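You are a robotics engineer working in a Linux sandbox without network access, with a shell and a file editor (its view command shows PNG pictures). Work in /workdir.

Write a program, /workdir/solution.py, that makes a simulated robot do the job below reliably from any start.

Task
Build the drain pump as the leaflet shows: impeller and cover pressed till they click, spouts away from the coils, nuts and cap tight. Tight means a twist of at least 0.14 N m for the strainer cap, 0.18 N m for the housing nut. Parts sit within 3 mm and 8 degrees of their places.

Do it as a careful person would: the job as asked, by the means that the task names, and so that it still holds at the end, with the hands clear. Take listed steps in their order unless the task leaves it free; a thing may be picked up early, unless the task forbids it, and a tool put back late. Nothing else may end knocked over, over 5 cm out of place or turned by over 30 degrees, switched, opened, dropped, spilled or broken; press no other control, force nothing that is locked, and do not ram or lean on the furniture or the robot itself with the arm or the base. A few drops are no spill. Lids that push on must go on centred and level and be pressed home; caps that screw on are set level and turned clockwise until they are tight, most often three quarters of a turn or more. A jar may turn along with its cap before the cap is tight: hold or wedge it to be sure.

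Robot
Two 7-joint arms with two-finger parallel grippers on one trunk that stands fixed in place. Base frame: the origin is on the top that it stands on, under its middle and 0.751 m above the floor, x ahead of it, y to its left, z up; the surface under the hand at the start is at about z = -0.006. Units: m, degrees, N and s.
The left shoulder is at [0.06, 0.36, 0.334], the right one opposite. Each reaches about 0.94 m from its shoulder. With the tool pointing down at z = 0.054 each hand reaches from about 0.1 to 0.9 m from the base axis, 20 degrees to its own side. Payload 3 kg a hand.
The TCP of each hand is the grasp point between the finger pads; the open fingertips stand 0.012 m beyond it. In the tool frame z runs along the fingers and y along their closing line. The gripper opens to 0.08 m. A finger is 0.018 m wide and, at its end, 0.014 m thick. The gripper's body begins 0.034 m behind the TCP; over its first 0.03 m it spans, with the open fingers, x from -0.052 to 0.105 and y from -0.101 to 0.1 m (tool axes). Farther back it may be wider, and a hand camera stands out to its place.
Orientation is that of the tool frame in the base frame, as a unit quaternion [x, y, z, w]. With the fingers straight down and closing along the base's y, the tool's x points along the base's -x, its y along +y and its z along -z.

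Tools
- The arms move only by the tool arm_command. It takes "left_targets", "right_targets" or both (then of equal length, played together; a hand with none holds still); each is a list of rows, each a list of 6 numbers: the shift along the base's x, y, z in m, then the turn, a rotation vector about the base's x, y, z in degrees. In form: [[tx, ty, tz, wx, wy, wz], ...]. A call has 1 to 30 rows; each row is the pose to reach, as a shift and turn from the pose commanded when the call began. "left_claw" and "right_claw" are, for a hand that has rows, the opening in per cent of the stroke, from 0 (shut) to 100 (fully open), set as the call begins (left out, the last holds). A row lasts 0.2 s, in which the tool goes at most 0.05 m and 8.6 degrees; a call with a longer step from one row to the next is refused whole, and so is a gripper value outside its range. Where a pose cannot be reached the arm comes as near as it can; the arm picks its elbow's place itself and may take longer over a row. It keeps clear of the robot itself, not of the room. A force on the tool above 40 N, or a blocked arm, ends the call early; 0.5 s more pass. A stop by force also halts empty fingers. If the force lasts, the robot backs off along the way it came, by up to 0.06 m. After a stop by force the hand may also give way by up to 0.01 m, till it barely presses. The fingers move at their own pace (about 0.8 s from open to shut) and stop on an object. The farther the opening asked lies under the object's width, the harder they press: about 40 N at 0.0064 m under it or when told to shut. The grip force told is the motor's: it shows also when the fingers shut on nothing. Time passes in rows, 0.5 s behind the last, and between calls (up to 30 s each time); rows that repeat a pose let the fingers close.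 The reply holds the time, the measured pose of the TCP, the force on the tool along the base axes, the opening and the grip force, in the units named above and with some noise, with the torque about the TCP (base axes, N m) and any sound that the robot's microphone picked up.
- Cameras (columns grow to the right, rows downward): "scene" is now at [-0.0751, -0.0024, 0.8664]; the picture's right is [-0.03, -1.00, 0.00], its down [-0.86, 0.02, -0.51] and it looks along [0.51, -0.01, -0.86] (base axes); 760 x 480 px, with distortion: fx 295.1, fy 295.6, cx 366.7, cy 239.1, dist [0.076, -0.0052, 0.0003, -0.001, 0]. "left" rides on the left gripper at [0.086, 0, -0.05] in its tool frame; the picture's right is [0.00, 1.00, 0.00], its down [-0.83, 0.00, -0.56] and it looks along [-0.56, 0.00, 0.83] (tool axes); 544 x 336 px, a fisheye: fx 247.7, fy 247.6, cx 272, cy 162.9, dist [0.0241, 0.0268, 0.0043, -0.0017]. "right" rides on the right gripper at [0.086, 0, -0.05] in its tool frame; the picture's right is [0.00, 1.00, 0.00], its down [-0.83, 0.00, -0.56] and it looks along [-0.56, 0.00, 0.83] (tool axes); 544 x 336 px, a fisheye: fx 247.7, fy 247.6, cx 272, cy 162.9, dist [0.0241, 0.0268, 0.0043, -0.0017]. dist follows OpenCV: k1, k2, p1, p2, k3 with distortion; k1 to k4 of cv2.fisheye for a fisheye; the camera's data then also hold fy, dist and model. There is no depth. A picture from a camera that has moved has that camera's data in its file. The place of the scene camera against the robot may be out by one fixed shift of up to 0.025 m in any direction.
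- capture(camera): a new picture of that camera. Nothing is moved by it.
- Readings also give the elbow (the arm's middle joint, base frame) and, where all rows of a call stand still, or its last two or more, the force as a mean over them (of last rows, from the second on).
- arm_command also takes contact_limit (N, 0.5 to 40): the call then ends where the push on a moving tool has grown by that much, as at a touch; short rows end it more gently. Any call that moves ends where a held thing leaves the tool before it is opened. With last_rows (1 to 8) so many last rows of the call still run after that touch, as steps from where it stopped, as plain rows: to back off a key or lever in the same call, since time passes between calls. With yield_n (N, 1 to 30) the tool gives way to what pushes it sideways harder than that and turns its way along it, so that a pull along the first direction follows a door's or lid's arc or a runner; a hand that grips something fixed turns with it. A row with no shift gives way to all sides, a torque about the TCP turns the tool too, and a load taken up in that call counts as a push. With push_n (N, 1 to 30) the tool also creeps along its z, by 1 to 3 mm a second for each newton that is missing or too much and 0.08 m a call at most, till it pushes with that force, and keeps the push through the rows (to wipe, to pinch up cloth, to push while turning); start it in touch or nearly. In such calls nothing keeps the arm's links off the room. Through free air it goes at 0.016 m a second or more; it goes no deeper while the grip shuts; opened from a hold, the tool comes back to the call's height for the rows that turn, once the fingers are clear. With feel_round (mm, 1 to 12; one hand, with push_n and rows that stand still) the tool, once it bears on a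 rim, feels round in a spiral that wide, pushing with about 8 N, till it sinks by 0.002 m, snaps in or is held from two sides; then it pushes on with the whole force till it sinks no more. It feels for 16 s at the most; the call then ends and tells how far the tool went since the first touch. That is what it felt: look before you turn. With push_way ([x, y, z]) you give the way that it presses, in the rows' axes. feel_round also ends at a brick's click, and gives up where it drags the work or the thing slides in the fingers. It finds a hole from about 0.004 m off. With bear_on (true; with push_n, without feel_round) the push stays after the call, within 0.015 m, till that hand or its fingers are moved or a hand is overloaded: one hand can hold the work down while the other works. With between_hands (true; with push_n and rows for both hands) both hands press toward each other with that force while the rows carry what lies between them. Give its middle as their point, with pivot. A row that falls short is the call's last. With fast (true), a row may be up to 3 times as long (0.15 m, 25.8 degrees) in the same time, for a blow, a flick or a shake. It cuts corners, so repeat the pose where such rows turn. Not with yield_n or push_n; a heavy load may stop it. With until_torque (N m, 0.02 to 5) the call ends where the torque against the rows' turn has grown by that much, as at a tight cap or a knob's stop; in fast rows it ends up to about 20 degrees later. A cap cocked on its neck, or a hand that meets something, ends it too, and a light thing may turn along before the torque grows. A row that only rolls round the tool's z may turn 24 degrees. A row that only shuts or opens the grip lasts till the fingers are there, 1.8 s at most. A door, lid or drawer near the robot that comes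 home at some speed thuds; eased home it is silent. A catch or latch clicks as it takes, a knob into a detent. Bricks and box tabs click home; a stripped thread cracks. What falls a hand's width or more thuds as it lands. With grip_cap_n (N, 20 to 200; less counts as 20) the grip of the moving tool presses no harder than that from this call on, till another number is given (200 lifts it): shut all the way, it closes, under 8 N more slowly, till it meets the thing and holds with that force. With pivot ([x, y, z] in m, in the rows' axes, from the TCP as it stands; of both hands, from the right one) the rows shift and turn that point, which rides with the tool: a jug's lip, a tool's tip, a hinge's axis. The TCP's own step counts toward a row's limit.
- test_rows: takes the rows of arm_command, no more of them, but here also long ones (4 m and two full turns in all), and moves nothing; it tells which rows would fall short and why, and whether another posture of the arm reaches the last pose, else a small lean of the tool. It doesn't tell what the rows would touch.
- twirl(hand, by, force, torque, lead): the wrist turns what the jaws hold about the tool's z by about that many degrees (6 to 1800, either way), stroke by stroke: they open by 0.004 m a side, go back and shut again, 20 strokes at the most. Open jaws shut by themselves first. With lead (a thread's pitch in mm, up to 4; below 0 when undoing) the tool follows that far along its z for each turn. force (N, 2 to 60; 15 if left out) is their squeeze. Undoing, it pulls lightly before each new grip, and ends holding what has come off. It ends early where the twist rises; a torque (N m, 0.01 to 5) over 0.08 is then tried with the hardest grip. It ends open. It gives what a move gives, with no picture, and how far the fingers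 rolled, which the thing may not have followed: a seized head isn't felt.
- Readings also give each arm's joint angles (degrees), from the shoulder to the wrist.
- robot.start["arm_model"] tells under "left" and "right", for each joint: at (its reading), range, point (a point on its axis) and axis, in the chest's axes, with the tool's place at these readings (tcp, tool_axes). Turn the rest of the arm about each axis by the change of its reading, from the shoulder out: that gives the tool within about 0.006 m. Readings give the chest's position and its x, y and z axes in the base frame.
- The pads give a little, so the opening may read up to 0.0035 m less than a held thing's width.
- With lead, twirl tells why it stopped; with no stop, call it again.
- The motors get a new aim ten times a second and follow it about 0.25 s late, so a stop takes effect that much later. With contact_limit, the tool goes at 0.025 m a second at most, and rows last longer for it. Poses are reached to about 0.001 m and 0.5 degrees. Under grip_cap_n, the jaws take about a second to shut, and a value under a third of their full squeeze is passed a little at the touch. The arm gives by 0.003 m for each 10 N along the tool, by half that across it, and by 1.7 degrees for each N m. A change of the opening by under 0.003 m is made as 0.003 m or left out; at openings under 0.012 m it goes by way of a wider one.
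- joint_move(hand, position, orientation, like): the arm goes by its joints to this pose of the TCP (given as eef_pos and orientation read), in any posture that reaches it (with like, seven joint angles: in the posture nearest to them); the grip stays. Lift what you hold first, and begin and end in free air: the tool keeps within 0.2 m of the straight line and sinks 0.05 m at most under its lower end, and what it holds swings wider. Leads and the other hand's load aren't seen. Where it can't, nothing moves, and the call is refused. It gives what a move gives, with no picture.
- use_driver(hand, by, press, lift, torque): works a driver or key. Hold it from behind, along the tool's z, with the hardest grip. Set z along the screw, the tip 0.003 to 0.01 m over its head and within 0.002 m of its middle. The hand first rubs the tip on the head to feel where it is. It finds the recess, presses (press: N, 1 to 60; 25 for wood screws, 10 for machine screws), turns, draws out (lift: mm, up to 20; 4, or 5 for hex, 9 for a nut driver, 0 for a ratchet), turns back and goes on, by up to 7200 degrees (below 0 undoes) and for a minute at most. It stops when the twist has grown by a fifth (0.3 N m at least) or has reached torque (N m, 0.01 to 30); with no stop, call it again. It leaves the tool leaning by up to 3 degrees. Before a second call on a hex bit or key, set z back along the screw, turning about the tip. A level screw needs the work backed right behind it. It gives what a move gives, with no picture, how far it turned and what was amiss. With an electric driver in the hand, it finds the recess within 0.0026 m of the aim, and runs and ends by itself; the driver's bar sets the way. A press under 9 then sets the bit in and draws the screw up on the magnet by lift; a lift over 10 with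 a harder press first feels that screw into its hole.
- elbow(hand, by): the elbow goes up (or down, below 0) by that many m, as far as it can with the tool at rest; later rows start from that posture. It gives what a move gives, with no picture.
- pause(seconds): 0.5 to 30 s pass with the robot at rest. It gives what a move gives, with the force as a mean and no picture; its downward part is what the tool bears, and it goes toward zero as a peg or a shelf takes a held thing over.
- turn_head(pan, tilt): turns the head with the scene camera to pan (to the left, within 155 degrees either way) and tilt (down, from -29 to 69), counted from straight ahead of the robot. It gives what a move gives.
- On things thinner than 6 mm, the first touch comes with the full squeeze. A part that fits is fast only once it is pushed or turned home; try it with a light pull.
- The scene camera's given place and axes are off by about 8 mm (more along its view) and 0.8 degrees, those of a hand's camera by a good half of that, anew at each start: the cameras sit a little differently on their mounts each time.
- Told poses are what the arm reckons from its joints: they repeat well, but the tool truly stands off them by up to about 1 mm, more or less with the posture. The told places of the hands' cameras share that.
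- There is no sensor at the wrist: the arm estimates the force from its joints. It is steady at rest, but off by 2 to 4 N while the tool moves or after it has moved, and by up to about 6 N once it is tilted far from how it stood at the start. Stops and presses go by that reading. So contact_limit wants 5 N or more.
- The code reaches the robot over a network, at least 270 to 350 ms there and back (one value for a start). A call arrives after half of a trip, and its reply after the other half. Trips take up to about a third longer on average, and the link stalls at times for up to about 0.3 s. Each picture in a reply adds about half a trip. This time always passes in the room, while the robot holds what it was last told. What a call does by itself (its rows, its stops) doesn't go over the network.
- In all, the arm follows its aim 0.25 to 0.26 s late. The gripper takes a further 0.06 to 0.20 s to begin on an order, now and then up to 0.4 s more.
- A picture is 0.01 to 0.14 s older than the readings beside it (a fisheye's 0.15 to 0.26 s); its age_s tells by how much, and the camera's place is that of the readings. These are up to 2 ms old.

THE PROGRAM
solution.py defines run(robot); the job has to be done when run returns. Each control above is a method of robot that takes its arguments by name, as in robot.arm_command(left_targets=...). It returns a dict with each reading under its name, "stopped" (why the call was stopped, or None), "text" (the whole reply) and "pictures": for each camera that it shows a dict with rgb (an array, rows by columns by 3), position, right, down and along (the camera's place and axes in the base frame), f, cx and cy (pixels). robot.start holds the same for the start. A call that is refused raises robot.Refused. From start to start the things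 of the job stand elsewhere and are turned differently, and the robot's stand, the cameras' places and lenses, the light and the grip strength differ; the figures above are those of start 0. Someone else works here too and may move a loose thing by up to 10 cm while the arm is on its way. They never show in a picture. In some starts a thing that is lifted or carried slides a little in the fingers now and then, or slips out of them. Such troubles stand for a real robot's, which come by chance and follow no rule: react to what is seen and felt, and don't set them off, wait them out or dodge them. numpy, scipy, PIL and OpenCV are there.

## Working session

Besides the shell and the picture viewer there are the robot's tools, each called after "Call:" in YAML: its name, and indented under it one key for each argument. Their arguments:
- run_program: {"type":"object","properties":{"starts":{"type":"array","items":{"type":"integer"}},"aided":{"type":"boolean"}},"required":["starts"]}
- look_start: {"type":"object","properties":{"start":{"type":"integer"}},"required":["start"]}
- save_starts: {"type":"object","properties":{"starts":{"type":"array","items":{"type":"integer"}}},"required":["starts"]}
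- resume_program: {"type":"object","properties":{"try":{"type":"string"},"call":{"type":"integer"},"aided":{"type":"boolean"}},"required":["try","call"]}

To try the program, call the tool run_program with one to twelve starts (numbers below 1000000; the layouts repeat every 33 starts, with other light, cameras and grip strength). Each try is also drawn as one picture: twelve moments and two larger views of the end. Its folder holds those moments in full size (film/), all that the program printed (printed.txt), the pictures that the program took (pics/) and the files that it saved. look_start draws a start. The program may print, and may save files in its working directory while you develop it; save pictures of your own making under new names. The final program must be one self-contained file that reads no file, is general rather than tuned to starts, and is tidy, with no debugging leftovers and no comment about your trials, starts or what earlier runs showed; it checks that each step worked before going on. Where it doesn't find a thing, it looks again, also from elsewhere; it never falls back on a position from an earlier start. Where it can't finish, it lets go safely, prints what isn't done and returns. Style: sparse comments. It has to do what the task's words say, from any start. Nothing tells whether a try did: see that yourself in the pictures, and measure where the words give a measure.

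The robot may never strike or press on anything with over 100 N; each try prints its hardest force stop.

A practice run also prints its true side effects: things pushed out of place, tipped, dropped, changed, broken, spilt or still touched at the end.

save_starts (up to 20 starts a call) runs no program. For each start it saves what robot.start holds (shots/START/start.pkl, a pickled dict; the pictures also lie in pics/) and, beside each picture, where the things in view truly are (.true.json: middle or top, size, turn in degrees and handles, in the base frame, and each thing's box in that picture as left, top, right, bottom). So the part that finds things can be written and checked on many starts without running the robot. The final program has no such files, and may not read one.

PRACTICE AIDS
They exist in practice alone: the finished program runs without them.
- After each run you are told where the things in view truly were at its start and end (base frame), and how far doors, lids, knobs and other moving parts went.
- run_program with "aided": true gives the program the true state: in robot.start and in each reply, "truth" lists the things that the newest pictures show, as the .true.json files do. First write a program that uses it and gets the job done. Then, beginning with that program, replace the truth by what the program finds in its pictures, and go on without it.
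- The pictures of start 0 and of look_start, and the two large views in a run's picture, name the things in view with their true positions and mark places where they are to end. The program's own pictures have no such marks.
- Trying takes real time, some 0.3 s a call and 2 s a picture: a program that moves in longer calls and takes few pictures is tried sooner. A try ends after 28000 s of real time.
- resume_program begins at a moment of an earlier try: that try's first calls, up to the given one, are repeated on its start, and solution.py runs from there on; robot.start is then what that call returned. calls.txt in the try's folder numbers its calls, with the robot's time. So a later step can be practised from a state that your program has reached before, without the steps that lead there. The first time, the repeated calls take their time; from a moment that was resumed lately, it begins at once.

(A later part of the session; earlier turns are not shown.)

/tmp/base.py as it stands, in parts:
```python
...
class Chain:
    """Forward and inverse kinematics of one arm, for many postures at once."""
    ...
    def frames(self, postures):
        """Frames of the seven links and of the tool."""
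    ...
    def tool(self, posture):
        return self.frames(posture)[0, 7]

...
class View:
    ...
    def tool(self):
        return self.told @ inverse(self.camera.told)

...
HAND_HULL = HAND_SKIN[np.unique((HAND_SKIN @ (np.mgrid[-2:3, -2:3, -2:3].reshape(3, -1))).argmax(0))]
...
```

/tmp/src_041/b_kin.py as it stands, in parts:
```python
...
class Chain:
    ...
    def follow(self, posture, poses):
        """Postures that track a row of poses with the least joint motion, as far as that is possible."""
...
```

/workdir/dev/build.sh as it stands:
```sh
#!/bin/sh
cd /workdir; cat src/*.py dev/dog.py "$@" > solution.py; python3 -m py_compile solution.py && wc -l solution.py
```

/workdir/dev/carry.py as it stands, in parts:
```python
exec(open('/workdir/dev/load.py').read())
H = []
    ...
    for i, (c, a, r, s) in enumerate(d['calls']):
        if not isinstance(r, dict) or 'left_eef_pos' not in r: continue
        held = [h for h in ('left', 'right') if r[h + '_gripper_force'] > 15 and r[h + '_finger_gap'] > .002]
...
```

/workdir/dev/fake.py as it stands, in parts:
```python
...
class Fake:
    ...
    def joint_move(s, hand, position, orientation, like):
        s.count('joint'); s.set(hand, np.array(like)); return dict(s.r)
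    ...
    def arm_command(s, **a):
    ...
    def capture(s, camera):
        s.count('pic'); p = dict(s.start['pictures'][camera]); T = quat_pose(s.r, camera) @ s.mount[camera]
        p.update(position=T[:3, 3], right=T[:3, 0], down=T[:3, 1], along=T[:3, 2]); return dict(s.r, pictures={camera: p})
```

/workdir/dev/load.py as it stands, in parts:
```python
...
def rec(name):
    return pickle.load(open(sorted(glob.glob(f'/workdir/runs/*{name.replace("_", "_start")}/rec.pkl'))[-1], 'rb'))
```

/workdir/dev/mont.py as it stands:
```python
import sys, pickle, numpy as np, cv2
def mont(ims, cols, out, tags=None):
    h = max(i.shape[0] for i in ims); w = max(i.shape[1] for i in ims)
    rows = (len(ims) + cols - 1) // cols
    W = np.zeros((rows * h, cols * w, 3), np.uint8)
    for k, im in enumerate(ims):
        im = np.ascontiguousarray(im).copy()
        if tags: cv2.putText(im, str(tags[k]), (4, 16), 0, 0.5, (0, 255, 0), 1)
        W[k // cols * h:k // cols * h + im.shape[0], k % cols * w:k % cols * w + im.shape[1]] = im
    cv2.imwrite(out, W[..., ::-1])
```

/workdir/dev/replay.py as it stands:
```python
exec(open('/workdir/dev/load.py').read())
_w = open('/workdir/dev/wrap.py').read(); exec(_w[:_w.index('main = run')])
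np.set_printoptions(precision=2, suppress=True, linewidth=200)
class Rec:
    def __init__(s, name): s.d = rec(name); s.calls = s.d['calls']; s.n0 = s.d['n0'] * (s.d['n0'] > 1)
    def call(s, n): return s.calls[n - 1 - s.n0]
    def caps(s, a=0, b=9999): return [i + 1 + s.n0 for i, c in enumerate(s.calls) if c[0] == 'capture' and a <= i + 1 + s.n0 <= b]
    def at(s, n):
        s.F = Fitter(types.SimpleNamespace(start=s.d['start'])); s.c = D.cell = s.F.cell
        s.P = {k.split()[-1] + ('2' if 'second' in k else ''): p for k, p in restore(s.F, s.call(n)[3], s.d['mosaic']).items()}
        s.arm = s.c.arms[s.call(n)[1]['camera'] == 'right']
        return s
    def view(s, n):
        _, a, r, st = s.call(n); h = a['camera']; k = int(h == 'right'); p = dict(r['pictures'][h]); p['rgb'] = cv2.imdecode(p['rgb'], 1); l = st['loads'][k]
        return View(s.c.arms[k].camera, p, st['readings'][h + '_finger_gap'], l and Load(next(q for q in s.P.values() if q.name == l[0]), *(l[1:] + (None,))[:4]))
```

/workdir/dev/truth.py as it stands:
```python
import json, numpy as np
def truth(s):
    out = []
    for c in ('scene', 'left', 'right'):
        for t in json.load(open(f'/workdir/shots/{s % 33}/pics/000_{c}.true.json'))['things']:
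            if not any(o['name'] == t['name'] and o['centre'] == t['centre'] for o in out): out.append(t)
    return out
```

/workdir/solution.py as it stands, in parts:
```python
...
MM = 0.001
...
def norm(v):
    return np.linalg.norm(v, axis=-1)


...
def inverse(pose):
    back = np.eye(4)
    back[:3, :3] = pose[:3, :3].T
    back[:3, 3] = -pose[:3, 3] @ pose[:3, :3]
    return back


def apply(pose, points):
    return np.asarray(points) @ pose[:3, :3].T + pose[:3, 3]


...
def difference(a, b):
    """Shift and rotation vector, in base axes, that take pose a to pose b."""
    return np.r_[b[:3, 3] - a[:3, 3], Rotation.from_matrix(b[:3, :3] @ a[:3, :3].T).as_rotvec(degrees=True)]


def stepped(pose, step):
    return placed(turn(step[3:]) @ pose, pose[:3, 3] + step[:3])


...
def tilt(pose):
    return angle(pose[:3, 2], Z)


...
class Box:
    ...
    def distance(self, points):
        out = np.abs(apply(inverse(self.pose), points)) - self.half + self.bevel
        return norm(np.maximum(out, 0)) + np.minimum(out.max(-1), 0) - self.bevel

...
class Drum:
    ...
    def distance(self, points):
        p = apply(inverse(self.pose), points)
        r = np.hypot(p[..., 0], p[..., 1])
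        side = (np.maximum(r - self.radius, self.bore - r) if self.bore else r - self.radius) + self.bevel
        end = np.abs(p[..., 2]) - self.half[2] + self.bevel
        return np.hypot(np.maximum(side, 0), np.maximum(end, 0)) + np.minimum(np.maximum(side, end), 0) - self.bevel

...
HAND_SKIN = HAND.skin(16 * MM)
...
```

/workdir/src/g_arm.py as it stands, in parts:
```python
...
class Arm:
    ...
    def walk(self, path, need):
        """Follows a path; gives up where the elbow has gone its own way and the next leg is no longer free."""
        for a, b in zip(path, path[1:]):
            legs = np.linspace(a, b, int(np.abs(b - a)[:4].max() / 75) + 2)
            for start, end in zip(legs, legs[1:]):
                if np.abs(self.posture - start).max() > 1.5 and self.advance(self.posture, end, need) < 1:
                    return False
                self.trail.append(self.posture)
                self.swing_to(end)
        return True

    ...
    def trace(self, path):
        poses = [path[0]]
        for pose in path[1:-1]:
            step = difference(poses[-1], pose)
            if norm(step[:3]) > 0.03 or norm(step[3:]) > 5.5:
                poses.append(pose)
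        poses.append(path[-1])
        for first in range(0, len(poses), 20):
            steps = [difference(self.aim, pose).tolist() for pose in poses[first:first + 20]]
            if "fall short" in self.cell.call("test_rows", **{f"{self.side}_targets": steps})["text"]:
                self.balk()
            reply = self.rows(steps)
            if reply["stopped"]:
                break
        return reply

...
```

View /workdir/runs/051_start211/film.png

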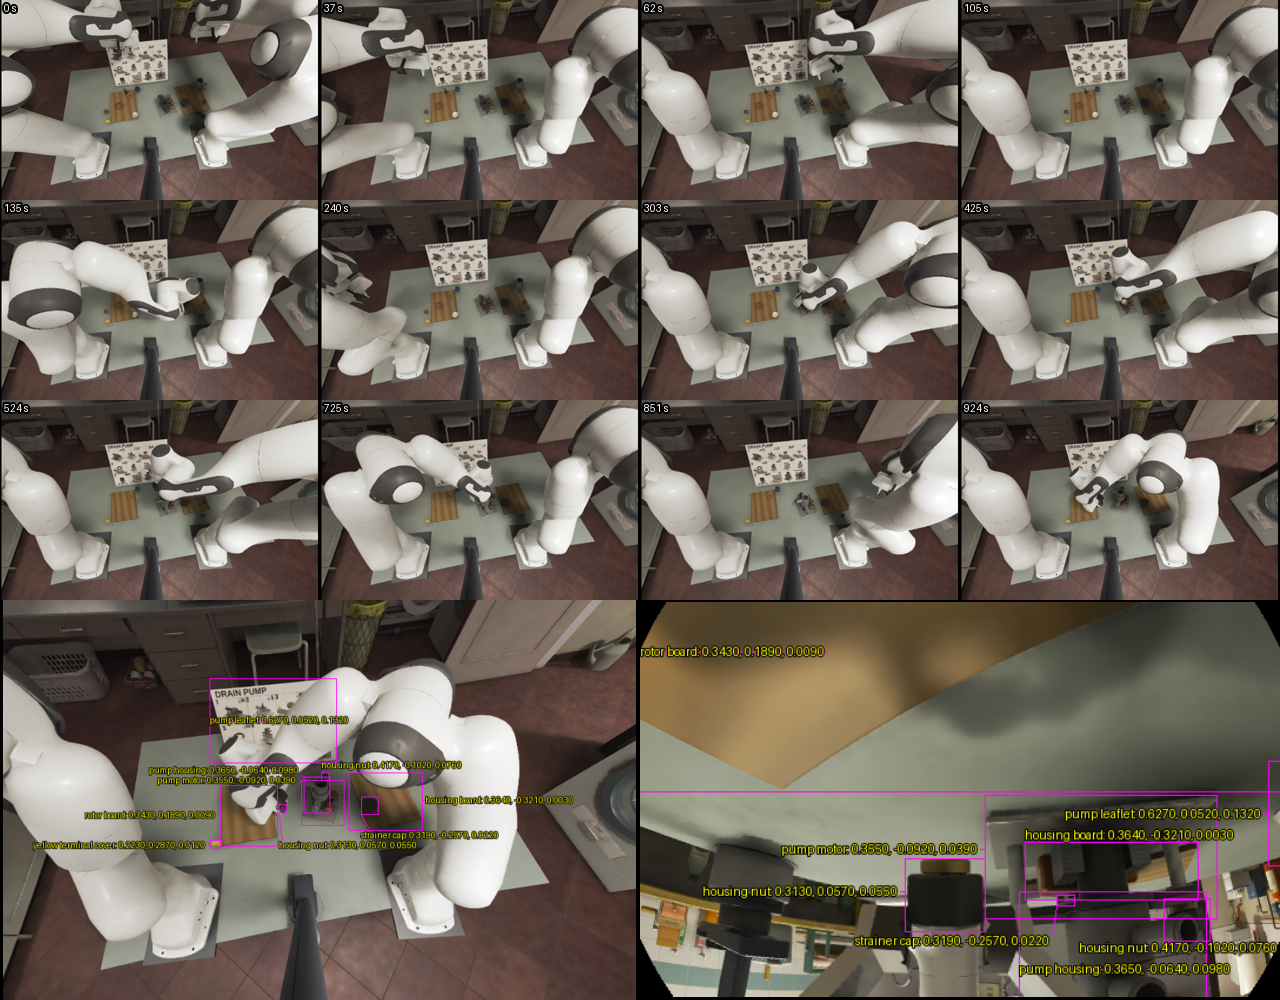

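```bash
cd /workdir && cat /tmp/base.py - > solution.py <<'E'


def run(robot):
    import pickle
    def motor(r): return [(t['centre'], t['yaw']) for t in r.get('truth') or [] if t['name'] == 'pump motor']
    chain = Chain(pickle.load(open('/workdir/runs/050_start211/rec.pkl', 'rb'))['start'], 'right')
    a, b = np.array(robot.start['right_joint angles']), np.array([54.0, 29.3, 5.0, 116.4, -3.2, 62.3, -178.6])
    for q in np.linspace(a, b, 12)[1:]:
        T = chain.tool(q)
        r = robot.joint_move(hand='right', position=T[:3, 3].tolist(), like=q.tolist(), orientation=Rotation.from_matrix(T[:3, :3]).as_quat().tolist())
        print(r['time'], r['right_joint angles'], motor(r), r['stopped'], r['right_wrist_force'])
E
```

```text
(no output)
```

Call:
resume_program:
  try: "050_start211"
  call: 428
  aided: true

```text
start 211: the program ran to its end; ended at 933 s after 11 calls; force stops 0; side effects: dp nut1 is still touched; picture: runs/052_start211/film.png
truly, at the start (base frame, m): pump motor middle [0.313, -0.116, 0.039], turned 15.0 degrees; magnet rotor middle [0.447, 0.173, 0.04], turned -119.0 degrees; brass bearing middle [0.3, 0.311, 0.005], turned -50.0 degrees; red pump seal middle [0.338, 0.22, 0.012], turned 42.0 degrees; pump housing middle [0.455, -0.398, 0.046], turned 152.0 degrees; blue strainer middle [0.467, 0.083, 0.028], turned -122.0 degrees; white impeller middle [0.261, 0.106, 0.016], turned 158.0 degrees; strainer cap middle [0.319, -0.257, 0.022], turned 33.0 degrees; housing nut middle [0.313, -0.399, 0.018], turned 159.0 degrees; housing nut middle [0.221, -0.365, 0.012], turned -75.0 degrees; yellow terminal cover middle [0.223, 0.287, 0.012], turned 84.0 degrees; pump leaflet middle [0.627, 0.052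, 0.132], turned -86.0 degrees; rotor board middle [0.343, 0.189, 0.009], turned -85.0 degrees; housing board middle [0.364, -0.321, 0.003], turned -82.0 degrees
truly, at the end (base frame, m): pump motor middle [0.313, -0.116, 0.039], turned 16.0 degrees; pump housing middle [0.304, -0.087, 0.098], turned 16.0 degrees; strainer cap middle [0.319, -0.257, 0.022], turned 33.0 degrees; housing nut middle [0.369, -0.087, 0.076], turned -148.0 degrees; housing nut middle [0.314, 0.058, 0.056], turned 14.0 degrees; yellow terminal cover middle [0.223, 0.287, 0.012], turned 84.0 degrees; rotor board middle [0.343, 0.189, 0.009], turned -85.0 degrees; pump leaflet middle [0.627, 0.052, 0.132], turned -86.0 degrees; housing board middle [0.364, -0.321, 0.003], turned -82.0 degrees
918.9 [53.5, 33.7, 7.2, 114.8, 6.7, 77.6, -6.3] [([0.313, -0.116, 0.039], 16.0)] None [-0.2, -2.9, 0.4]
920.3 [53.5, 33.2, 7.0, 115.1, 5.6, 75.9, -23.1] [([0.313, -0.116, 0.039], 16.0)] None [0.2, -3.2, 1.9]
921.7 [53.0, 32.8, 7.4, 115.2, 4.4, 74.3, -40.4] [([0.313, -0.116, 0.039], 16.0)] None [-0.4, -2.9, 1.6]
923.1 [52.9, 32.5, 7.2, 115.2, 3.3, 73.1, -57.6] [([0.313, -0.116, 0.039], 16.0)] None [1.4, -3.1, 0.7]
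924.5 [52.3, 32.1, 7.7, 115.4, 1.9, 71.5, -74.3] [([0.313, -0.116, 0.039], 16.0)] None [1.0, -3.1, 0.9]
925.9 [52.4, 31.6, 7.5, 115.5, 0.9, 70.1, -91.5] [([0.313, -0.116, 0.039], 16.0)] None [1.4, -2.8, 1.9]
927.4 [55.4, 31.1, 4.3, 115.6, 1.5, 68.5, -110.0] [([0.313, -0.116, 0.039], 16.0)] None [0.0, -1.7, 0.9]
928.8 [52.2, 30.9, 7.3, 115.6, -1.1, 67.3, -126.0] [([0.313, -0.116, 0.039], 16.0)] None [1.4, -2.4, 0.2]
930.2 [53.3, 30.1, 6.1, 116.2, -1.6, 65.1, -143.6] [([0.313, -0.116, 0.039], 16.0)] None [-0.2, -2.2, 1.3]
931.6 [52.7, 29.8, 6.5, 116.2, -3.0, 63.9, -160.6] [([0.313, -0.116, 0.039], 16.0)] None [1.4, -3.4, 1.3]
933.0 [53.6, 29.3, 5.4, 116.5, -3.4, 62.2, -178.4] [([0.313, -0.116, 0.039], 16.0)] None [2.1, -2.2, 2.0]
```

```bash
cd /workdir && cp dev/final_048.py solution.py; cat > /tmp/t1.py <<'E'
exec(open('/workdir/dev/replay.py').read())
R=Rec('050_211').at(427); arm=R.arm; c=R.c
a=np.array(R.call(428)[2]['right_joint angles']); b=np.array(R.call(429)[2]['right_joint angles'])
def gap(T): return (c.pump.shape.distance(apply(inverse(c.pump.pose)@T,HAND_SKIN)).min()/MM).round()
print('rows: share of joints 1-6; columns: share of joint 7')
for s in np.linspace(0,1,11):
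    print(round(s,1),[int(gap(arm.chain.tool(np.r_[(a+(b-a)*s)[:6],a[6]+(b-a)[6]*t]))) for t in np.linspace(0,1,21)])
A,B=arm.chain.tool(a),arm.chain.tool(b); d=difference(A,B); print(d)
print('cartesian',[int(gap(stepped(A,d*s))) for s in np.linspace(0,1,21)])
# durations of joint moves against their joint travel
import glob
rows=[]
prev=None
for n in range(2,len(R.calls)):
    cc,aa,r,_=R.call(n); p=R.call(n-1)
    if cc=='joint_move' and isinstance(r,dict) and isinstance(p[2],dict):
        k=n-1
        while not isinstance(R.call(k)[2],dict) or 'left_joint angles' not in R.call(k)[2]: k-=1
        q0=np.array(R.call(k)[2][aa['hand']+'_joint angles']); q1=np.array(r[aa['hand']+'_joint angles'])
        rows.append((n,round(r['time']-R.call(k)[2]['time'],1),(q1-q0).round()))
for r in rows:
    if abs(r[2][6])>120: print(r)
E
python3 /tmp/t1.py; sed -n 1,69p src/d_models.py | grep -n "HAND" -A6
```

```text
rows: share of joints 1-6; columns: share of joint 7
0.0 [12, 15, 24, 37, 30, 21, 20, 20, 19, 23, 25, 28, 37, 31, 18, 10, 9, 9, 12, 12, 15]
0.1 [17, 21, 31, 41, 30, 24, 24, 24, 24, 30, 32, 36, 42, 28, 17, 12, 12, 11, 16, 17, 20]
0.2 [23, 28, 38, 40, 31, 29, 29, 29, 30, 37, 38, 44, 39, 26, 18, 15, 16, 16, 23, 23, 28]
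0.3 [30, 36, 45, 40, 34, 33, 33, 33, 36, 44, 46, 49, 36, 26, 20, 20, 19, 22, 29, 30, 35]
0.4 [37, 43, 49, 41, 37, 37, 37, 37, 43, 50, 53, 47, 35, 26, 23, 24, 23, 28, 35, 37, 43]
0.5 [44, 51, 49, 42, 41, 41, 41, 43, 50, 57, 56, 45, 34, 29, 27, 27, 28, 34, 40, 44, 50]
0.6 [51, 58, 49, 45, 45, 45, 45, 48, 57, 63, 55, 43, 35, 31, 31, 31, 34, 41, 46, 51, 58]
0.7 [59, 57, 50, 48, 48, 48, 49, 55, 64, 65, 53, 43, 37, 35, 35, 35, 40, 49, 53, 58, 64]
0.8 [66, 57, 52, 52, 52, 52, 54, 61, 71, 64, 52, 44, 39, 39, 39, 40, 46, 56, 60, 66, 70]
0.9 [66, 58, 55, 55, 55, 55, 59, 68, 75, 62, 52, 45, 42, 43, 42, 46, 53, 62, 67, 73, 76]
1.0 [66, 60, 58, 59, 58, 59, 65, 75, 74, 62, 53, 47, 46, 46, 47, 52, 60, 68, 74, 79, 82]
[   0.08    0.03    0.01  -63.41  -84.16 -131.79]
cartesian [12, 12, 8, 7, 8, 7, 11, 19, 29, 39, 46, 50, 56, 62, 64, 67, 71, 75, 77, 80, 82]
(46, 5.9, array([   0.,  -11.,    2.,   13.,   -2.,  -16., -189.]))
(50, 6.5, array([ 12.,  -5.,   5.,   6., -37.,  -7., 215.]))
(54, 4.7, array([  12.,    0.,   16.,   -0.,  -88.,   -0., -137.]))
(63, 5.5, array([   4.,   18.,   -5.,  -34.,    3.,   39., -171.]))
(65, 6.5, array([-23.,  -0.,   2.,   9.,  46.,   5., 213.]))
(79, 5.4, array([ -16.,  -10.,    5.,   12.,   14.,  -12., -164.]))
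(84, 4.2, array([ -6.,   5.,   9.,   0., -18.,  -7., 134.]))
(101, 5.1, array([   1.,   -2.,   -4.,    2.,    9.,    6., -153.]))
(103, 5.3, array([-38.,   8.,   2.,  16., -18.,   9., 147.]))
(137, 4.2, array([  4.,   4.,  -0.,   8., -15., -20., 136.]))
(144, 4.7, array([  -2.,   -1.,   -1.,    1.,   14.,    3., -133.]))
(153, 3.9, array([  -5.,   10.,    3.,   -4.,   23.,   -5., -125.]))
(183, 5.0, array([   1.,    0.,   -2.,   -1.,   10.,    4., -152.]))
(189, 5.3, array([  5.,  -2.,  -6.,   5.,   2., -10., 167.]))
(208, 4.6, array([  -6.,    1.,    3.,   -2.,   12.,    7., -132.]))
(219, 4.4, array([-12.,   3.,   4.,  -3.,  15.,   4., 123.]))
(230, 4.6, array([  -3.,   -1.,    0.,    0.,   15.,    3., -134.]))
(245, 4.9, array([  40.,  -21.,   11.,    5.,  -23.,   18., -152.]))
(259, 4.5, array([-10.,  -2.,   0.,   2.,  12.,  -0., 126.]))
(294, 5.0, array([  -4.,    1.,    6.,   -3.,    8.,    9., -150.]))
(297, 5.4, array([  9.,   4., -13.,  -1.,  12.,  -3., 184.]))
(378, 5.0, array([   6.,    0.,    2.,   -1.,  -15.,    3., -149.]))
(387, 4.6, array([ 28.,  71., -11., -54.,  17.,  -2., 150.]))
(418, 5.2, array([   1.,   -1.,   -1.,   -0.,   13.,    6., -155.]))
(423, 6.0, array([ 11.,  28., -19., -32.,  23.,  41., 212.]))
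(429, 5.6, array([  -1.,   -5.,   -1.,    2.,  -12.,  -17., -189.]))
(439, 5.1, array([  0.,   1.,  -0.,  -0., -13.,  -3., 155.]))
(471, 6.3, array([ -8.,   0.,   1.,   1.,  17.,   3., 201.]))
(473, 5.8, array([   9.,  -18.,    7.,   27.,  -33.,  -25., -149.]))
(485, 5.7, array([ -2.,   9.,  -3., -14.,  10.,  13., 180.]))
(488, 4.5, array([   3.,   -1.,   -1.,    8.,   -5.,  -10., -147.]))
(575, 6.0, array([  8.,   1.,  -8.,   1.,   2.,  -9., 191.]))
(580, 4.7, array([  -6.,   -5.,    4.,    8.,   17.,   -4., -136.]))
(585, 4.1, array([ 12.,   3.,  -8.,   1., -16.,  -6., 133.]))
(603, 4.5, array([  -8.,    2.,    4.,   -5.,    6.,   11., -128.]))
(622, 4.6, array([   7.,   -2.,   -2.,    3.,  -11.,   -1., -130.]))
(627, 6.1, array([ -1.,  -1.,   3.,   9.,  -2., -18., 213.]))
(645, 6.0, array([  -5.,   -1.,    5.,   -1.,   -1.,    9., -191.]))
(648, 7.6, array([ 15.,   1., -13.,  13.,   0., -26., 279.]))
(676, 4.5, array([  -4.,    3.,   12.,   -5.,  -12.,    6., -129.]))
(703, 5.0, array([ 25., -16., -37.,  25.,   6.,  -6., 170.]))
(711, 5.4, array([ -19.,    2.,   19.,   -4.,    2.,    1., -170.]))
(743, 5.8, array([ -34.,  -14.,   29.,   14.,   -1.,   -7., -172.]))
(747, 5.6, array([ 26.,  -4., -27.,  -7.,  15.,  15., 185.]))
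52:HAND = Shape(Box((-19.5, -101, -66), (19.5, 101, -34), 4),
53-             Box((-25, -100, -105), (25, 100, -56), 8),
54-             Box((-52, -18, -88), (-19, 18, -49)),
55-             Box((-38, -52, -88), (-19, 52, -43)),
56-             Box((-14, -22, -14), (14, 22, 14), pose=shift(0.099, 0, -0.069) @ turn(Y, -34)),
57-             Box((20, -8, -100), (85, 8, -72)),
58-             Box((-25, -95, -150), (25, 95, -100), 15))
```

```bash
cd /workdir && cat /tmp/base.py - > solution.py <<'E'


def run(robot):
    def motor(r): return [(t['centre'], t['yaw']) for t in r.get('truth') or [] if t['name'] == 'pump motor']
    r = robot.arm_command(right_targets=[[0, 0, 0.02 * k, 0, 0, 0] for k in range(1, 9)])
    print(r['time'], r['right_joint angles'], motor(r), r['stopped'])
    r = robot.joint_move(hand='right', position=[0.3151703775151018, 0.060295100313619954, 0.235], like=[57.480856613083525, 12, 1.460273071661613, 116.37232595197749, -1.3707121677316956, 80, -180.12892662315016], orientation=[0.840300750834827, 0.48514786232148305, -0.20951049975280642, 0.12096094545203726])
    print(r['time'], r['right_joint angles'], motor(r), r['stopped'])
    r = robot.capture(camera='scene'); print(motor(r))
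E
```

```text
(no output)
```

Call:
resume_program:
  try: "050_start211"
  call: 428
  aided: true

```text
start 211: the program ran to its end; ended at 926 s after 3 calls; force stops 0; side effects: dp nut1 is still touched; picture: runs/053_start211/film.png
truly, at the start (base frame, m): pump motor middle [0.313, -0.116, 0.039], turned 15.0 degrees; magnet rotor middle [0.447, 0.173, 0.04], turned -119.0 degrees; brass bearing middle [0.3, 0.311, 0.005], turned -50.0 degrees; red pump seal middle [0.338, 0.22, 0.012], turned 42.0 degrees; pump housing middle [0.455, -0.398, 0.046], turned 152.0 degrees; blue strainer middle [0.467, 0.083, 0.028], turned -122.0 degrees; white impeller middle [0.261, 0.106, 0.016], turned 158.0 degrees; strainer cap middle [0.319, -0.257, 0.022], turned 33.0 degrees; housing nut middle [0.313, -0.399, 0.018], turned 159.0 degrees; housing nut middle [0.221, -0.365, 0.012], turned -75.0 degrees; yellow terminal cover middle [0.223, 0.287, 0.012], turned 84.0 degrees; pump leaflet middle [0.627, 0.052, 0.132], turned -86.0 degrees; rotor board middle [0.343, 0.189, 0.009], turned -85.0 degrees; housing board middle [0.364, -0.321, 0.003], turned -82.0 degrees
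truly, at the end (base frame, m): pump motor middle [0.313, -0.116, 0.039], turned 16.0 degrees; pump housing middle [0.304, -0.087, 0.098], turned 16.0 degrees; blue strainer middle [0.467, 0.083, 0.028], turned -122.0 degrees; strainer cap middle [0.319, -0.257, 0.022], turned 33.0 degrees; housing nut middle [0.369, -0.087, 0.076], turned -148.0 degrees; housing nut middle [0.314, 0.057, 0.215], turned 14.0 degrees; yellow terminal cover middle [0.223, 0.287, 0.012], turned 84.0 degrees; rotor board middle [0.343, 0.189, 0.009], turned -85.0 degrees; pump leaflet middle [0.627, 0.052, 0.132], turned -86.0 degrees; housing board middle [0.364, -0.321, 0.003], turned -82.0 degrees
919.9 [52.9, 16.8, 7.5, 114.0, 9.4, 96.9, 12.5] [([0.313, -0.116, 0.039], 16.0)] None
925.4 [57.1, 13.7, 1.9, 113.0, -0.9, 81.6, -180.3] [([0.313, -0.116, 0.039], 16.0)] None
[([0.313, -0.116, 0.039], 16.0)]
```

```bash
cd /workdir && cp dev/final_048.py solution.py; cat > /tmp/t1.py <<'E'
exec(open('/workdir/dev/replay.py').read())
R=Rec('050_211').at(427); arm=R.arm; c=R.c
a=np.array(R.call(428)[2]['right_joint angles']); b=np.array(R.call(429)[2]['right_joint angles'])
def gap(T): return (c.pump.shape.distance(apply(inverse(c.pump.pose)@T,HAND_SKIN)).min()/MM).round()
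A,B=arm.chain.tool(a),arm.chain.tool(b); d=difference(A,B); print(d, norm(d[3:]))
print(A,B, c.pump.pose)
e=d.copy(); e[3:]*=1-360/norm(d[3:])
for name,x in (('short',d),('long',e)):
    P=[stepped(A,x*s) for s in np.linspace(0,1,21)]
    print(name,[int(gap(p)) for p in P]); print('  lean',[int(180-tilt(p)) for p in P]); t=arm.chain.follow(a,P); print('  end',len(t),t[-1])
print('joint lean',[int(180-tilt(arm.chain.tool(q))) for q in np.linspace(a,b,21)])
print(arm.chain.low,arm.chain.high)
E
python3 /tmp/t1.py; cat src/b_kin.py
```

```text
[   0.08    0.03    0.01  -63.41  -84.16 -131.79] 168.73539728362078
[[-0.46 -0.72 -0.53  0.24]
 [-0.47  0.7  -0.54  0.03]
 [ 0.75 -0.   -0.66  0.06]
 [ 0.    0.    0.    1.  ]] [[ 0.44  0.87 -0.23  0.32]
 [ 0.77 -0.5  -0.41  0.06]
 [-0.47  0.   -0.88  0.08]
 [ 0.    0.    0.    1.  ]] [[ 0.96 -0.26 -0.    0.31]
 [ 0.26  0.96  0.   -0.1 ]
 [ 0.   -0.    1.   -0.  ]
 [ 0.    0.    0.    1.  ]]
short [12, 12, 8, 7, 8, 7, 11, 19, 29, 39, 46, 50, 56, 62, 64, 67, 71, 75, 77, 80, 82]
  lean [48, 48, 47, 46, 44, 43, 41, 40, 38, 37, 35, 33, 32, 30, 29, 28, 27, 27, 27, 27, 27]
  end 15 [ 73.39  28.44 -15.84 120.31  17.89  62.41 117.46]
long [12, 21, 35, 52, 48, 50, 55, 59, 65, 76, 72, 62, 55, 52, 51, 51, 56, 66, 72, 78, 82]
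  lean [48, 49, 49, 50, 49, 49, 48, 48, 46, 45, 44, 42, 40, 39, 37, 35, 33, 31, 30, 28, 27]
  end 21 [  20.14   37.63   40.54  115.33  -25.51   67.   -162.94]
joint lean [48, 47, 46, 45, 44, 43, 42, 41, 40, 39, 38, 37, 36, 35, 34, 33, 31, 30, 29, 28, 27]
[-164.  -99. -164.    6. -164.  -33. -209.] [164.  99. 164. 174. 164. 179. 119.]
# ---------------------------------------------------------------- kinematics

UPPER_ARM, FOREARM, ELBOW_OFFSET, WRIST_OFFSET, HAND_LENGTH = 0.316, 0.384, 0.0825, 0.088, 0.207
LINKS = [(0, 0, 0), (0, 0, -90), (0, UPPER_ARM, 90), (ELBOW_OFFSET, 0, 90), (-ELBOW_OFFSET, FOREARM, -90),
         (0, 0, 90), (WRIST_OFFSET, 0, 90)]
LINK_POSES = [turn(X, twist) @ shift(along, 0, up) for along, up, twist in LINKS]


def dot(a, b):
    return (a * b).sum(-1)


class Chain:
    """Forward and inverse kinematics of one arm, for many postures at once."""

    def __init__(self, start, side):
        model = start["arm_model"][side]
        self.shoulder = np.add(model["point"][0], start["chest position"])
        self.low, self.high = np.array(model["range"]).T
        mirror = np.sign(model["axis"][0][2])
        self.signs = np.array([mirror, 1, mirror, -1, mirror, -1, mirror])
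        self.zeros = np.array([0, 0, 0, 0, 0, 180.0, 180.0])

    def frames(self, postures):
        """Frames of the seven links and of the tool."""
        q = np.radians(np.atleast_2d(postures) * self.signs + self.zeros)
        joint = np.tile(np.eye(4), (len(q), 1, 1))
        pose, frames = shift(*self.shoulder), []
        for i, link in enumerate(LINK_POSES):
            joint[:, 0, 0] = joint[:, 1, 1] = np.cos(q[:, i])
            joint[:, 1, 0] = np.sin(q[:, i])
            joint[:, 0, 1] = -joint[:, 1, 0]
            pose = pose @ link @ joint
            frames.append(pose)
        return np.stack(frames + [pose @ shift(z=HAND_LENGTH)], axis=1)

    def tool(self, posture):
        return self.frames(posture)[0, 7]

    def slack(self, postures):
        return np.minimum(postures - self.low, self.high - postures)

    def postures(self, pose):
        """Postures within the joint ranges that reach a tool pose, one per last joint angle and branch."""
        last = np.arange(self.low[6] + 2, self.high[6] - 2, 3.0) * self.signs[6] + self.zeros[6]
        q7, wrist, lean = (g.ravel() for g in np.meshgrid(np.radians(last), [1, -1], [1, -1]))
        z7 = pose[:3, 2]
        x6 = np.outer(np.cos(q7), pose[:3, 0]) - np.outer(np.sin(q7), pose[:3, 1])
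        reach = pose[:3, 3] - HAND_LENGTH * z7 - WRIST_OFFSET * x6 - self.shoulder
        upper, fore = np.hypot(UPPER_ARM, ELBOW_OFFSET), np.hypot(FOREARM, ELBOW_OFFSET)
        kink = np.arctan(ELBOW_OFFSET / UPPER_ARM) + np.arctan(ELBOW_OFFSET / FOREARM)
        with np.errstate(invalid="ignore"):
            bend = np.pi + kink - np.arccos((upper ** 2 + fore ** 2 - dot(reach, reach)) / (2 * upper * fore))
            cos, sin = np.cos(bend), np.sin(bend)
            along = FOREARM + UPPER_ARM * cos + ELBOW_OFFSET * sin
            across = ELBOW_OFFSET * (cos - 1) - UPPER_ARM * sin
            a, b = dot(reach, x6), -reach @ z7
            q6 = np.arctan2(a, b) + wrist * np.arccos(along / np.hypot(a, b))
        z5 = np.sin(q6)[:, None] * x6 - np.outer(np.cos(q6), z7)
        x5 = np.cos(q6)[:, None] * x6 + np.outer(np.sin(q6), z7)
        x4 = (reach - along[:, None] * z5) / across[:, None]
        z3 = cos[:, None] * z5 - sin[:, None] * x4
        x3 = sin[:, None] * z5 + cos[:, None] * x4
        q1 = np.arctan2(lean * z3[:, 1], lean * z3[:, 0])
        q2 = lean * np.arccos(np.clip(z3[:, 2], -1, 1))
        z2 = np.stack([-np.sin(q1), np.cos(q1), 0 * q1], axis=1)
        q3 = np.arctan2(dot(x3, z2), dot(x3, np.cross(z2, z3)))
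        q5 = np.arctan2(dot(x5, np.cross(z5, x4)), dot(x5, x4))
        q = (np.degrees(np.stack([q1, q2, q3, -bend, q5, q6, q7], axis=1)) - self.zeros) * self.signs
        q = q[np.isfinite(q).all(1)]
        middle = (self.low + self.high) / 2
        q = middle + wrap(q - middle)
        return q[self.slack(q).min(1) > 1.5]

    def follow(self, posture, poses):
        """Postures that track a row of poses with the least joint motion, as far as that is possible."""
        q, track = np.array(posture, float), []
        for pose in poses:
            for _ in range(12):
                frames = self.frames(q)[0]
                error = difference(frames[7], pose)
                if norm(error[:3]) < 0.1 * MM and norm(error[3:]) < 0.05:
                    break
                axes = frames[:7, :3, 2] * self.signs[:, None]
                jacobian = np.c_[np.cross(axes, frames[7, :3, 3] - frames[:7, :3, 3]), axes].T
                eased = np.clip(self.slack(q) / 12, 0.05, 1)[:, None] * jacobian.T
                error[3:] = np.radians(error[3:])
                q = q + np.clip(np.degrees(eased @ np.linalg.solve(jacobian @ eased + 1e-5 * np.eye(6), error)), -8, 8)
            else:
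                break
            if self.slack(q).min() < 1:
                break
            track.append(q)
        return np.reshape(track, (-1, 7))
```

```bash
cd /workdir && cat > /tmp/t2.py <<'E'
exec(open('/workdir/dev/load.py').read())
import glob, pickle
np.set_printoptions(precision=2, suppress=True, linewidth=200)
for f in sorted(glob.glob('runs/0[2345]*_start*/rec.pkl')):
    lg=f.replace('rec.pkl','log.txt')
    try:
        if 'joint_move stopped' not in open(lg).read(): continue
    except OSError: continue
    d=pickle.load(open(f,'rb')); prev=None
    for i,(c,a,r,*_) in enumerate(d['calls']):
        if isinstance(r,dict):
            if c=='joint_move' and r['stopped'] and prev:
                h=a['hand']; ch=Chain(d['start'],h); q0=np.array(prev[h+'_joint angles']); q1=np.array(a['like']); q=np.array(r[h+'_joint angles'])
                L=np.linspace(q0,q1,201); T=ch.frames(L)[:,7]; P=apply(ch.tool(q),HAND_HULL)
                dev=np.array([norm(apply(t,HAND_HULL)-P).max() for t in T]); k=dev.argmin()
                print(f[5:17],i+1,'dq',(q1-q0).round(),'share',k/200,'dev mm',round(dev[k]*1000),'joint dev',(q-L[k]).round())
            if 'left_eef_pos' in r: prev=r
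E
timeout 570 python3 /tmp/t2.py
```

```text
030_start70/ 402 dq [ 22. -15.  -7. -38.  -1.  19. -30.] share 0.12 dev mm 5 joint dev [-2. -0.  3. -0. -2.  0.  2.]
033_start101 327 dq [  70.   19.  -20.  -29.   -4.   10. -128.] share 0.095 dev mm 1 joint dev [-3. -0.  3. -0.  1.  0. -1.]
033_start109 129 dq [38. -5.  5. -4. 15.  9.  6.] share 0.0 dev mm 0 joint dev [0. 0. 0. 0. 0. 0. 0.]
033_start121 98 dq [-0. -6.  0.  1.  0.  5.  1.] share 0.99 dev mm 1 joint dev [ 1. -0. -1. -0.  1.  0. -0.]
033_start130 543 dq [57. -3.  1. -8. -1. 11. -5.] share 0.165 dev mm 1 joint dev [ 0. -0. -0.  0. -0. -0.  0.]
037_start132 131 dq [ 34.  -6.   3.  -8.  -5.  14. -14.] share 0.48 dev mm 1 joint dev [ 0. -0. -0. -0. -0. -0.  0.]
037_start147 356 dq [  6.  -4.  -4.   7.  41. -12.   7.] share 0.985 dev mm 1 joint dev [-2.  0.  2. -0. -1. -0.  0.]
037_start148 278 dq [-0. -5. -0. -1. -2.  6.  1.] share 1.0 dev mm 1 joint dev [ 0. -0.  0.  0. -0. -0.  0.]
037_start157 603 dq [ -3.  23.  -5. -40.  12.  10.  36.] share 0.24 dev mm 1 joint dev [-1. -0.  1. -0. -0.  0.  0.]
037_start157 811 dq [ -0. -12.   0.   0.   0.  11.  -0.] share 0.755 dev mm 1 joint dev [-1.  0.  1. -0. -1. -0.  0.]
040_start163 301 dq [ 54. -15. -52.   1.  21.  -7. -17.] share 0.37 dev mm 7 joint dev [-1. -3.  2.  1. -0. -3.  1.]
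040_start171 123 dq [ 52. -27.   4.  23.  -2.   4.  -6.] share 0.165 dev mm 2 joint dev [-3.  0.  3. -0. -2. -0.  1.]
040_start172 124 dq [  0. -31.  -1.  40.   1.  -9.   1.] share 0.295 dev mm 2 joint dev [-1. -0.  1.  0. -1. -0.  0.]
041_start163 628 dq [ 65.  25.  -2. -31. -54.  13. -54.] share 0.345 dev mm 18 joint dev [-1.  4.  1. -4. -1.  6.  0.]
041_start166 277 dq [ 49.  23. -10. -56.  25.  34.  15.] share 0.445 dev mm 6 joint dev [-2.  0.  2. -1.  3.  1. -3.]
041_start175 158 dq [ 55. -10. -13.   3. -21.   7. -17.] share 0.255 dev mm 1 joint dev [-6. -0.  6.  0.  0.  0. -0.]
041_start177 127 dq [ -5. -33.  -1.  43.  -2.  -9.  -7.] share 0.79 dev mm 2 joint dev [-1. -0.  1.  0. -0. -1.  0.]
041_start177 235 dq [-37.  18.  46.   8. -43. -13. -38.] share 0.425 dev mm 19 joint dev [ -5.  -1.   5.   2.  14.  -6. -14.]
041_start179 647 dq [ 2.  8. -2.  1.  1. -9. -4.] share 0.71 dev mm 2 joint dev [-1.  1.  2. -1. -1.  1.  1.]
041_start179 691 dq [-0. 10.  1.  0.  2. -9. -3.] share 0.465 dev mm 2 joint dev [ 0.  0. -0. -0. -0. -0. -0.]
041_start180 339 dq [ 81.   1. -41. -13. -16.   8.  -2.] share 0.635 dev mm 1 joint dev [ 1.  0. -1. -0.  0. -0. -0.]
043_start191 218 dq [ 74.  14. -31. -45.  32.  27.  14.] share 0.995 dev mm 1 joint dev [ 1.  0. -1. -0.  0.  0. -0.]
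050_start207 95 dq [  0. -42.   3.  68.  15. -21. -50.] share 0.165 dev mm 3 joint dev [-0. -1. -0.  1.  0. -1. -1.]
050_start211 619 dq [-11. -25.   0.  31.  -1.  -6. -60.] share 0.11 dev mm 2 joint dev [-1. -0.  1.  0. -1. -1.  1.]
050_start213 136 dq [ 55. -14.  -5.   4.  -4.  12.  -7.] share 0.425 dev mm 2 joint dev [-1.  0.  1. -0. -1.  0.  1.]
```

```bash
cd /workdir && cat /tmp/base.py - > solution.py <<'E'


def run(robot):
    import pickle
    def motor(r): return [(t['centre'], t['yaw']) for t in r.get('truth') or [] if t['name'] == 'pump motor']
    chain = Chain(pickle.load(open('/workdir/runs/050_start211/rec.pkl', 'rb'))['start'], 'right')
    a = np.array(robot.start['right_joint angles'])
    b = np.array([57.480856613083525, 29.25530265215972, 1.460273071661613, 116.37232595197749, -1.3707121677316956, 62.38669181618092, -180.12892662315016])
    for s in (0.33, 0.66, 1, 0.66, 0.33, 0, 0.5, 1, 0.5, 0, 0.7, 0, 0.82, 0, 0.92, 0, 0.08, 1, 0.08, 0, 1, 0):
        q = a + (b - a) * s
        T = chain.tool(q)
        r = robot.joint_move(hand='right', position=T[:3, 3].tolist(), like=q.tolist(), orientation=Rotation.from_matrix(T[:3, :3]).as_quat().tolist())
        print(s, r['time'], r['right_joint angles'], motor(r), r['stopped'] or '')
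        if r['stopped'] or motor(r) and motor(r)[0][1] != 16: break
E
```

```text
(no output)
```

Call:
resume_program:
  try: "050_start211"
  call: 428
  aided: true

```text
start 211: the program ran to its end; ended at 955 s after 13 calls; force stops 0; side effects: none; picture: runs/054_start211/film.png
truly, at the start (base frame, m): pump motor middle [0.313, -0.116, 0.039], turned 15.0 degrees; magnet rotor middle [0.447, 0.173, 0.04], turned -119.0 degrees; brass bearing middle [0.3, 0.311, 0.005], turned -50.0 degrees; red pump seal middle [0.338, 0.22, 0.012], turned 42.0 degrees; pump housing middle [0.455, -0.398, 0.046], turned 152.0 degrees; blue strainer middle [0.467, 0.083, 0.028], turned -122.0 degrees; white impeller middle [0.261, 0.106, 0.016], turned 158.0 degrees; strainer cap middle [0.319, -0.257, 0.022], turned 33.0 degrees; housing nut middle [0.313, -0.399, 0.018], turned 159.0 degrees; housing nut middle [0.221, -0.365, 0.012], turned -75.0 degrees; yellow terminal cover middle [0.223, 0.287, 0.012], turned 84.0 degrees; pump leaflet middle [0.627, 0.052, 0.132], turned -86.0 degrees; rotor board middle [0.343, 0.189, 0.009], turned -85.0 degrees; housing board middle [0.364, -0.321, 0.003], turned -82.0 degrees
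truly, at the end (base frame, m): pump motor middle [0.313, -0.116, 0.039], turned 16.0 degrees; pump housing middle [0.304, -0.087, 0.098], turned 16.0 degrees; strainer cap middle [0.319, -0.257, 0.022], turned 33.0 degrees; housing nut middle [0.369, -0.087, 0.076], turned -148.0 degrees; housing nut middle [0.266, 0.051, 0.01], turned 67.0 degrees; yellow terminal cover middle [0.223, 0.287, 0.012], turned 84.0 degrees; rotor board middle [0.343, 0.189, 0.009], turned -85.0 degrees; housing board middle [0.364, -0.321, 0.003], turned -82.0 degrees; pump leaflet middle [0.627, 0.052, 0.132], turned -86.0 degrees
0.33 919.9 [53.6, 32.6, 6.5, 115.2, 4.1, 73.6, -51.6] [([0.313, -0.116, 0.039], 16.0)] 
0.66 922.4 [54.1, 30.9, 5.4, 115.9, 0.7, 67.8, -114.3] [([0.313, -0.116, 0.039], 16.0)] 
1 924.9 [54.4, 29.4, 4.7, 116.3, -3.3, 62.5, -178.4] [([0.313, -0.116, 0.039], 16.0)] 
0.66 927.5 [54.8, 31.0, 4.9, 115.8, 0.9, 68.1, -114.8] [([0.313, -0.116, 0.039], 16.0)] 
0.33 929.9 [54.0, 32.6, 6.1, 115.1, 4.5, 73.7, -52.1] [([0.313, -0.116, 0.039], 16.0)] 
0 932.4 [54.2, 34.1, 6.5, 114.6, 8.2, 79.3, 10.2] [([0.313, -0.116, 0.039], 16.0)] 
0.5 935.6 [53.8, 31.7, 6.1, 115.6, 2.5, 70.8, -83.9] [([0.313, -0.116, 0.039], 16.0)] 
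1 938.9 [54.2, 29.4, 4.8, 116.4, -3.1, 62.5, -178.9] [([0.313, -0.116, 0.039], 16.0)] 
0.5 942.1 [54.0, 31.8, 5.9, 115.4, 2.4, 71.0, -84.0] [([0.313, -0.116, 0.039], 16.0)] 
0 945.3 [54.4, 34.1, 6.5, 114.6, 8.0, 79.3, 10.2] [([0.313, -0.116, 0.039], 16.0)] 
0.7 949.4 [53.9, 30.9, 5.7, 115.8, -0.1, 67.4, -121.7] [([0.313, -0.116, 0.039], 16.0)] 
0 953.5 [54.6, 34.1, 6.2, 114.7, 8.4, 79.1, 10.3] [([0.313, -0.116, 0.039], 16.0)] 
0.82 954.9 [54.9, 33.0, 6.9, 115.6, 5.5, 77.0, 7.8] [([0.313, -0.116, 0.039], 16.0)] stopped (right hand): the held thing left the tool; the commanded pose is now the measured one
```

```bash
cd /workdir && sed -i 's/for s in (0.33, .*/for s in (0.92, 0, 0.97, 0, 1, 0):/; s/if r\[.stopped.\] or motor/if motor/' solution.py && tail -7 solution.py
```

```text
    b = np.array([57.480856613083525, 29.25530265215972, 1.460273071661613, 116.37232595197749, -1.3707121677316956, 62.38669181618092, -180.12892662315016])
    for s in (0.92, 0, 0.97, 0, 1, 0):
        q = a + (b - a) * s
        T = chain.tool(q)
        r = robot.joint_move(hand='right', position=T[:3, 3].tolist(), like=q.tolist(), orientation=Rotation.from_matrix(T[:3, :3]).as_quat().tolist())
        print(s, r['time'], r['right_joint angles'], motor(r), r['stopped'] or '')
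        if motor(r) and motor(r)[0][1] != 16: break
```

Call:
resume_program:
  try: "050_start211"
  call: 428
  aided: true

```text
start 211: the program ran to its end; ended at 933 s after 3 calls; force stops 0; side effects: dp nut1 is still touched; picture: runs/055_start211/film.png
truly, at the start (base frame, m): pump motor middle [0.313, -0.116, 0.039], turned 15.0 degrees; magnet rotor middle [0.447, 0.173, 0.04], turned -119.0 degrees; brass bearing middle [0.3, 0.311, 0.005], turned -50.0 degrees; red pump seal middle [0.338, 0.22, 0.012], turned 42.0 degrees; pump housing middle [0.455, -0.398, 0.046], turned 152.0 degrees; blue strainer middle [0.467, 0.083, 0.028], turned -122.0 degrees; white impeller middle [0.261, 0.106, 0.016], turned 158.0 degrees; strainer cap middle [0.319, -0.257, 0.022], turned 33.0 degrees; housing nut middle [0.313, -0.399, 0.018], turned 159.0 degrees; housing nut middle [0.221, -0.365, 0.012], turned -75.0 degrees; yellow terminal cover middle [0.223, 0.287, 0.012], turned 84.0 degrees; pump leaflet middle [0.627, 0.052, 0.132], turned -86.0 degrees; rotor board middle [0.343, 0.189, 0.009], turned -85.0 degrees; housing board middle [0.364, -0.321, 0.003], turned -82.0 degrees
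truly, at the end (base frame, m): pump motor middle [0.351, -0.098, 0.039], turned -14.0 degrees; pump housing middle [0.358, -0.069, 0.098], turned -15.0 degrees; strainer cap middle [0.319, -0.257, 0.022], turned 33.0 degrees; housing nut middle [0.414, -0.101, 0.076], turned -178.0 degrees; housing nut middle [0.311, 0.056, 0.055], turned 9.0 degrees; yellow terminal cover middle [0.223, 0.287, 0.012], turned 84.0 degrees; rotor board middle [0.343, 0.189, 0.009], turned -85.0 degrees; pump leaflet middle [0.627, 0.052, 0.132], turned -86.0 degrees; housing board middle [0.364, -0.321, 0.003], turned -82.0 degrees
0.92 922.6 [53.7, 29.7, 5.5, 116.4, -2.7, 63.6, -163.1] [([0.313, -0.116, 0.039], 16.0)] 
0 927.6 [55.3, 34.2, 5.5, 114.3, 8.4, 79.6, 10.2] [([0.312, -0.116, 0.039], 16.0)] 
0.97 933.0 [54.4, 29.5, 4.8, 116.3, -3.0, 62.9, -172.7] [([0.351, -0.098, 0.039], -14.0)]
```

```bash
cd /workdir && cp dev/final_048.py solution.py; python3 - <<'E'
p='src/g_arm.py'; s=open(p).read()
s=s.replace("""            legs = np.linspace(a, b, int(np.abs(b - a)[:4].max() / 75) + 2)
""","""            turns = np.abs(b - a)  # short legs keep the arm on the path that was checked
            legs = np.linspace(a, b, int(max(turns[:4].max() / 75, turns.sum() / 150)) + 2)
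""")
open(p,'w').write(s)
L=[l.split() for l in open('runs/049_start213/calls.txt')]
code=''.join({'arm_command':'a','joint_move':'j','capture':'C','test_rows':'t'}[l[3]] for l in L)
for i in range(250,560,50): print(i+1,L[i][1],code[i:i+50])
E
cat dev/res.sh
```

```text
251 510.2 CaaaaajCjCtataCtaCtatatatatatajtataCatatataCaaCata
301 599.1 ajCjCjCjCtaCtataCtaCtataCtaCatataCaaCatatajCaaaajC
351 719.1 jCjCajjjjjjjjCaaCajCjCjCjCjCjCjCaaaaaaaajCjCjjjjjC
401 828.5 jCajaajCjCajaajCjCajaajCjCajaajCjCajaajCjCajaaajCj
451 930.4 Cajjaaaaaaaaaaaaaaaaaaaaaaaaaaaaaaaaaaaaaaaaaaaaaa
501 1049.2 aaaaaaaaaaaaaaaaaaaaaaaaaaaaaaaaaaaaaaaaaaaaaaaaaa
551 1160.7 aaaaaaajCjCtaCtatataCtaCataCaaCatajCaaaaaaaajCjCjj
#!/bin/sh
# usage: res.sh 033_start113 261 count
cat > /tmp/res.py <<F
LIMIT = ${4:-600}
def main(robot):
    d = pickle.load(open('/workdir/runs/$1/rec.pkl', 'rb'))
    F = Fitter(types.SimpleNamespace(start=d['start'])); F.cell.robot = robot
    restore(F, d['calls'][$2 - 1 - d['n0'] * (d['n0'] > 1)][3], d['mosaic'])
    for a in F.cell.arms: a.aim = a.pose
    for part in list(F.cell.loose)[:${3:-1}]: F.install(part)
F
/workdir/dev/build.sh dev/wrap.py /tmp/res.py
```

```bash
cd /workdir && cat /tmp/base.py - > solution.py <<'E'


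def run(robot):
    def show(r):
        print({k: v for k, v in r.items() if k.endswith(('pos', 'orientation', 'force', 'gap', 'angles', 'stopped'))})
        print([(t['name'], t['centre'], t['yaw'], t['tilt']) for t in r.get('truth') or [] if t['name'] in ('pump motor', 'pump housing', 'housing nut')])
    r = robot.start; show(r)
    side = 'left' if abs(r['left_eef_pos'][1]) < .5 else 'right'
    robot.capture(camera=side)
    r = robot.arm_command(**{side + '_targets': [[0, 0, -0.0044 * k, 0, 0, 0] for k in range(1, 6)]}, contact_limit=6); show(r)
    robot.capture(camera=side)
E
```

```text
(no output)
```

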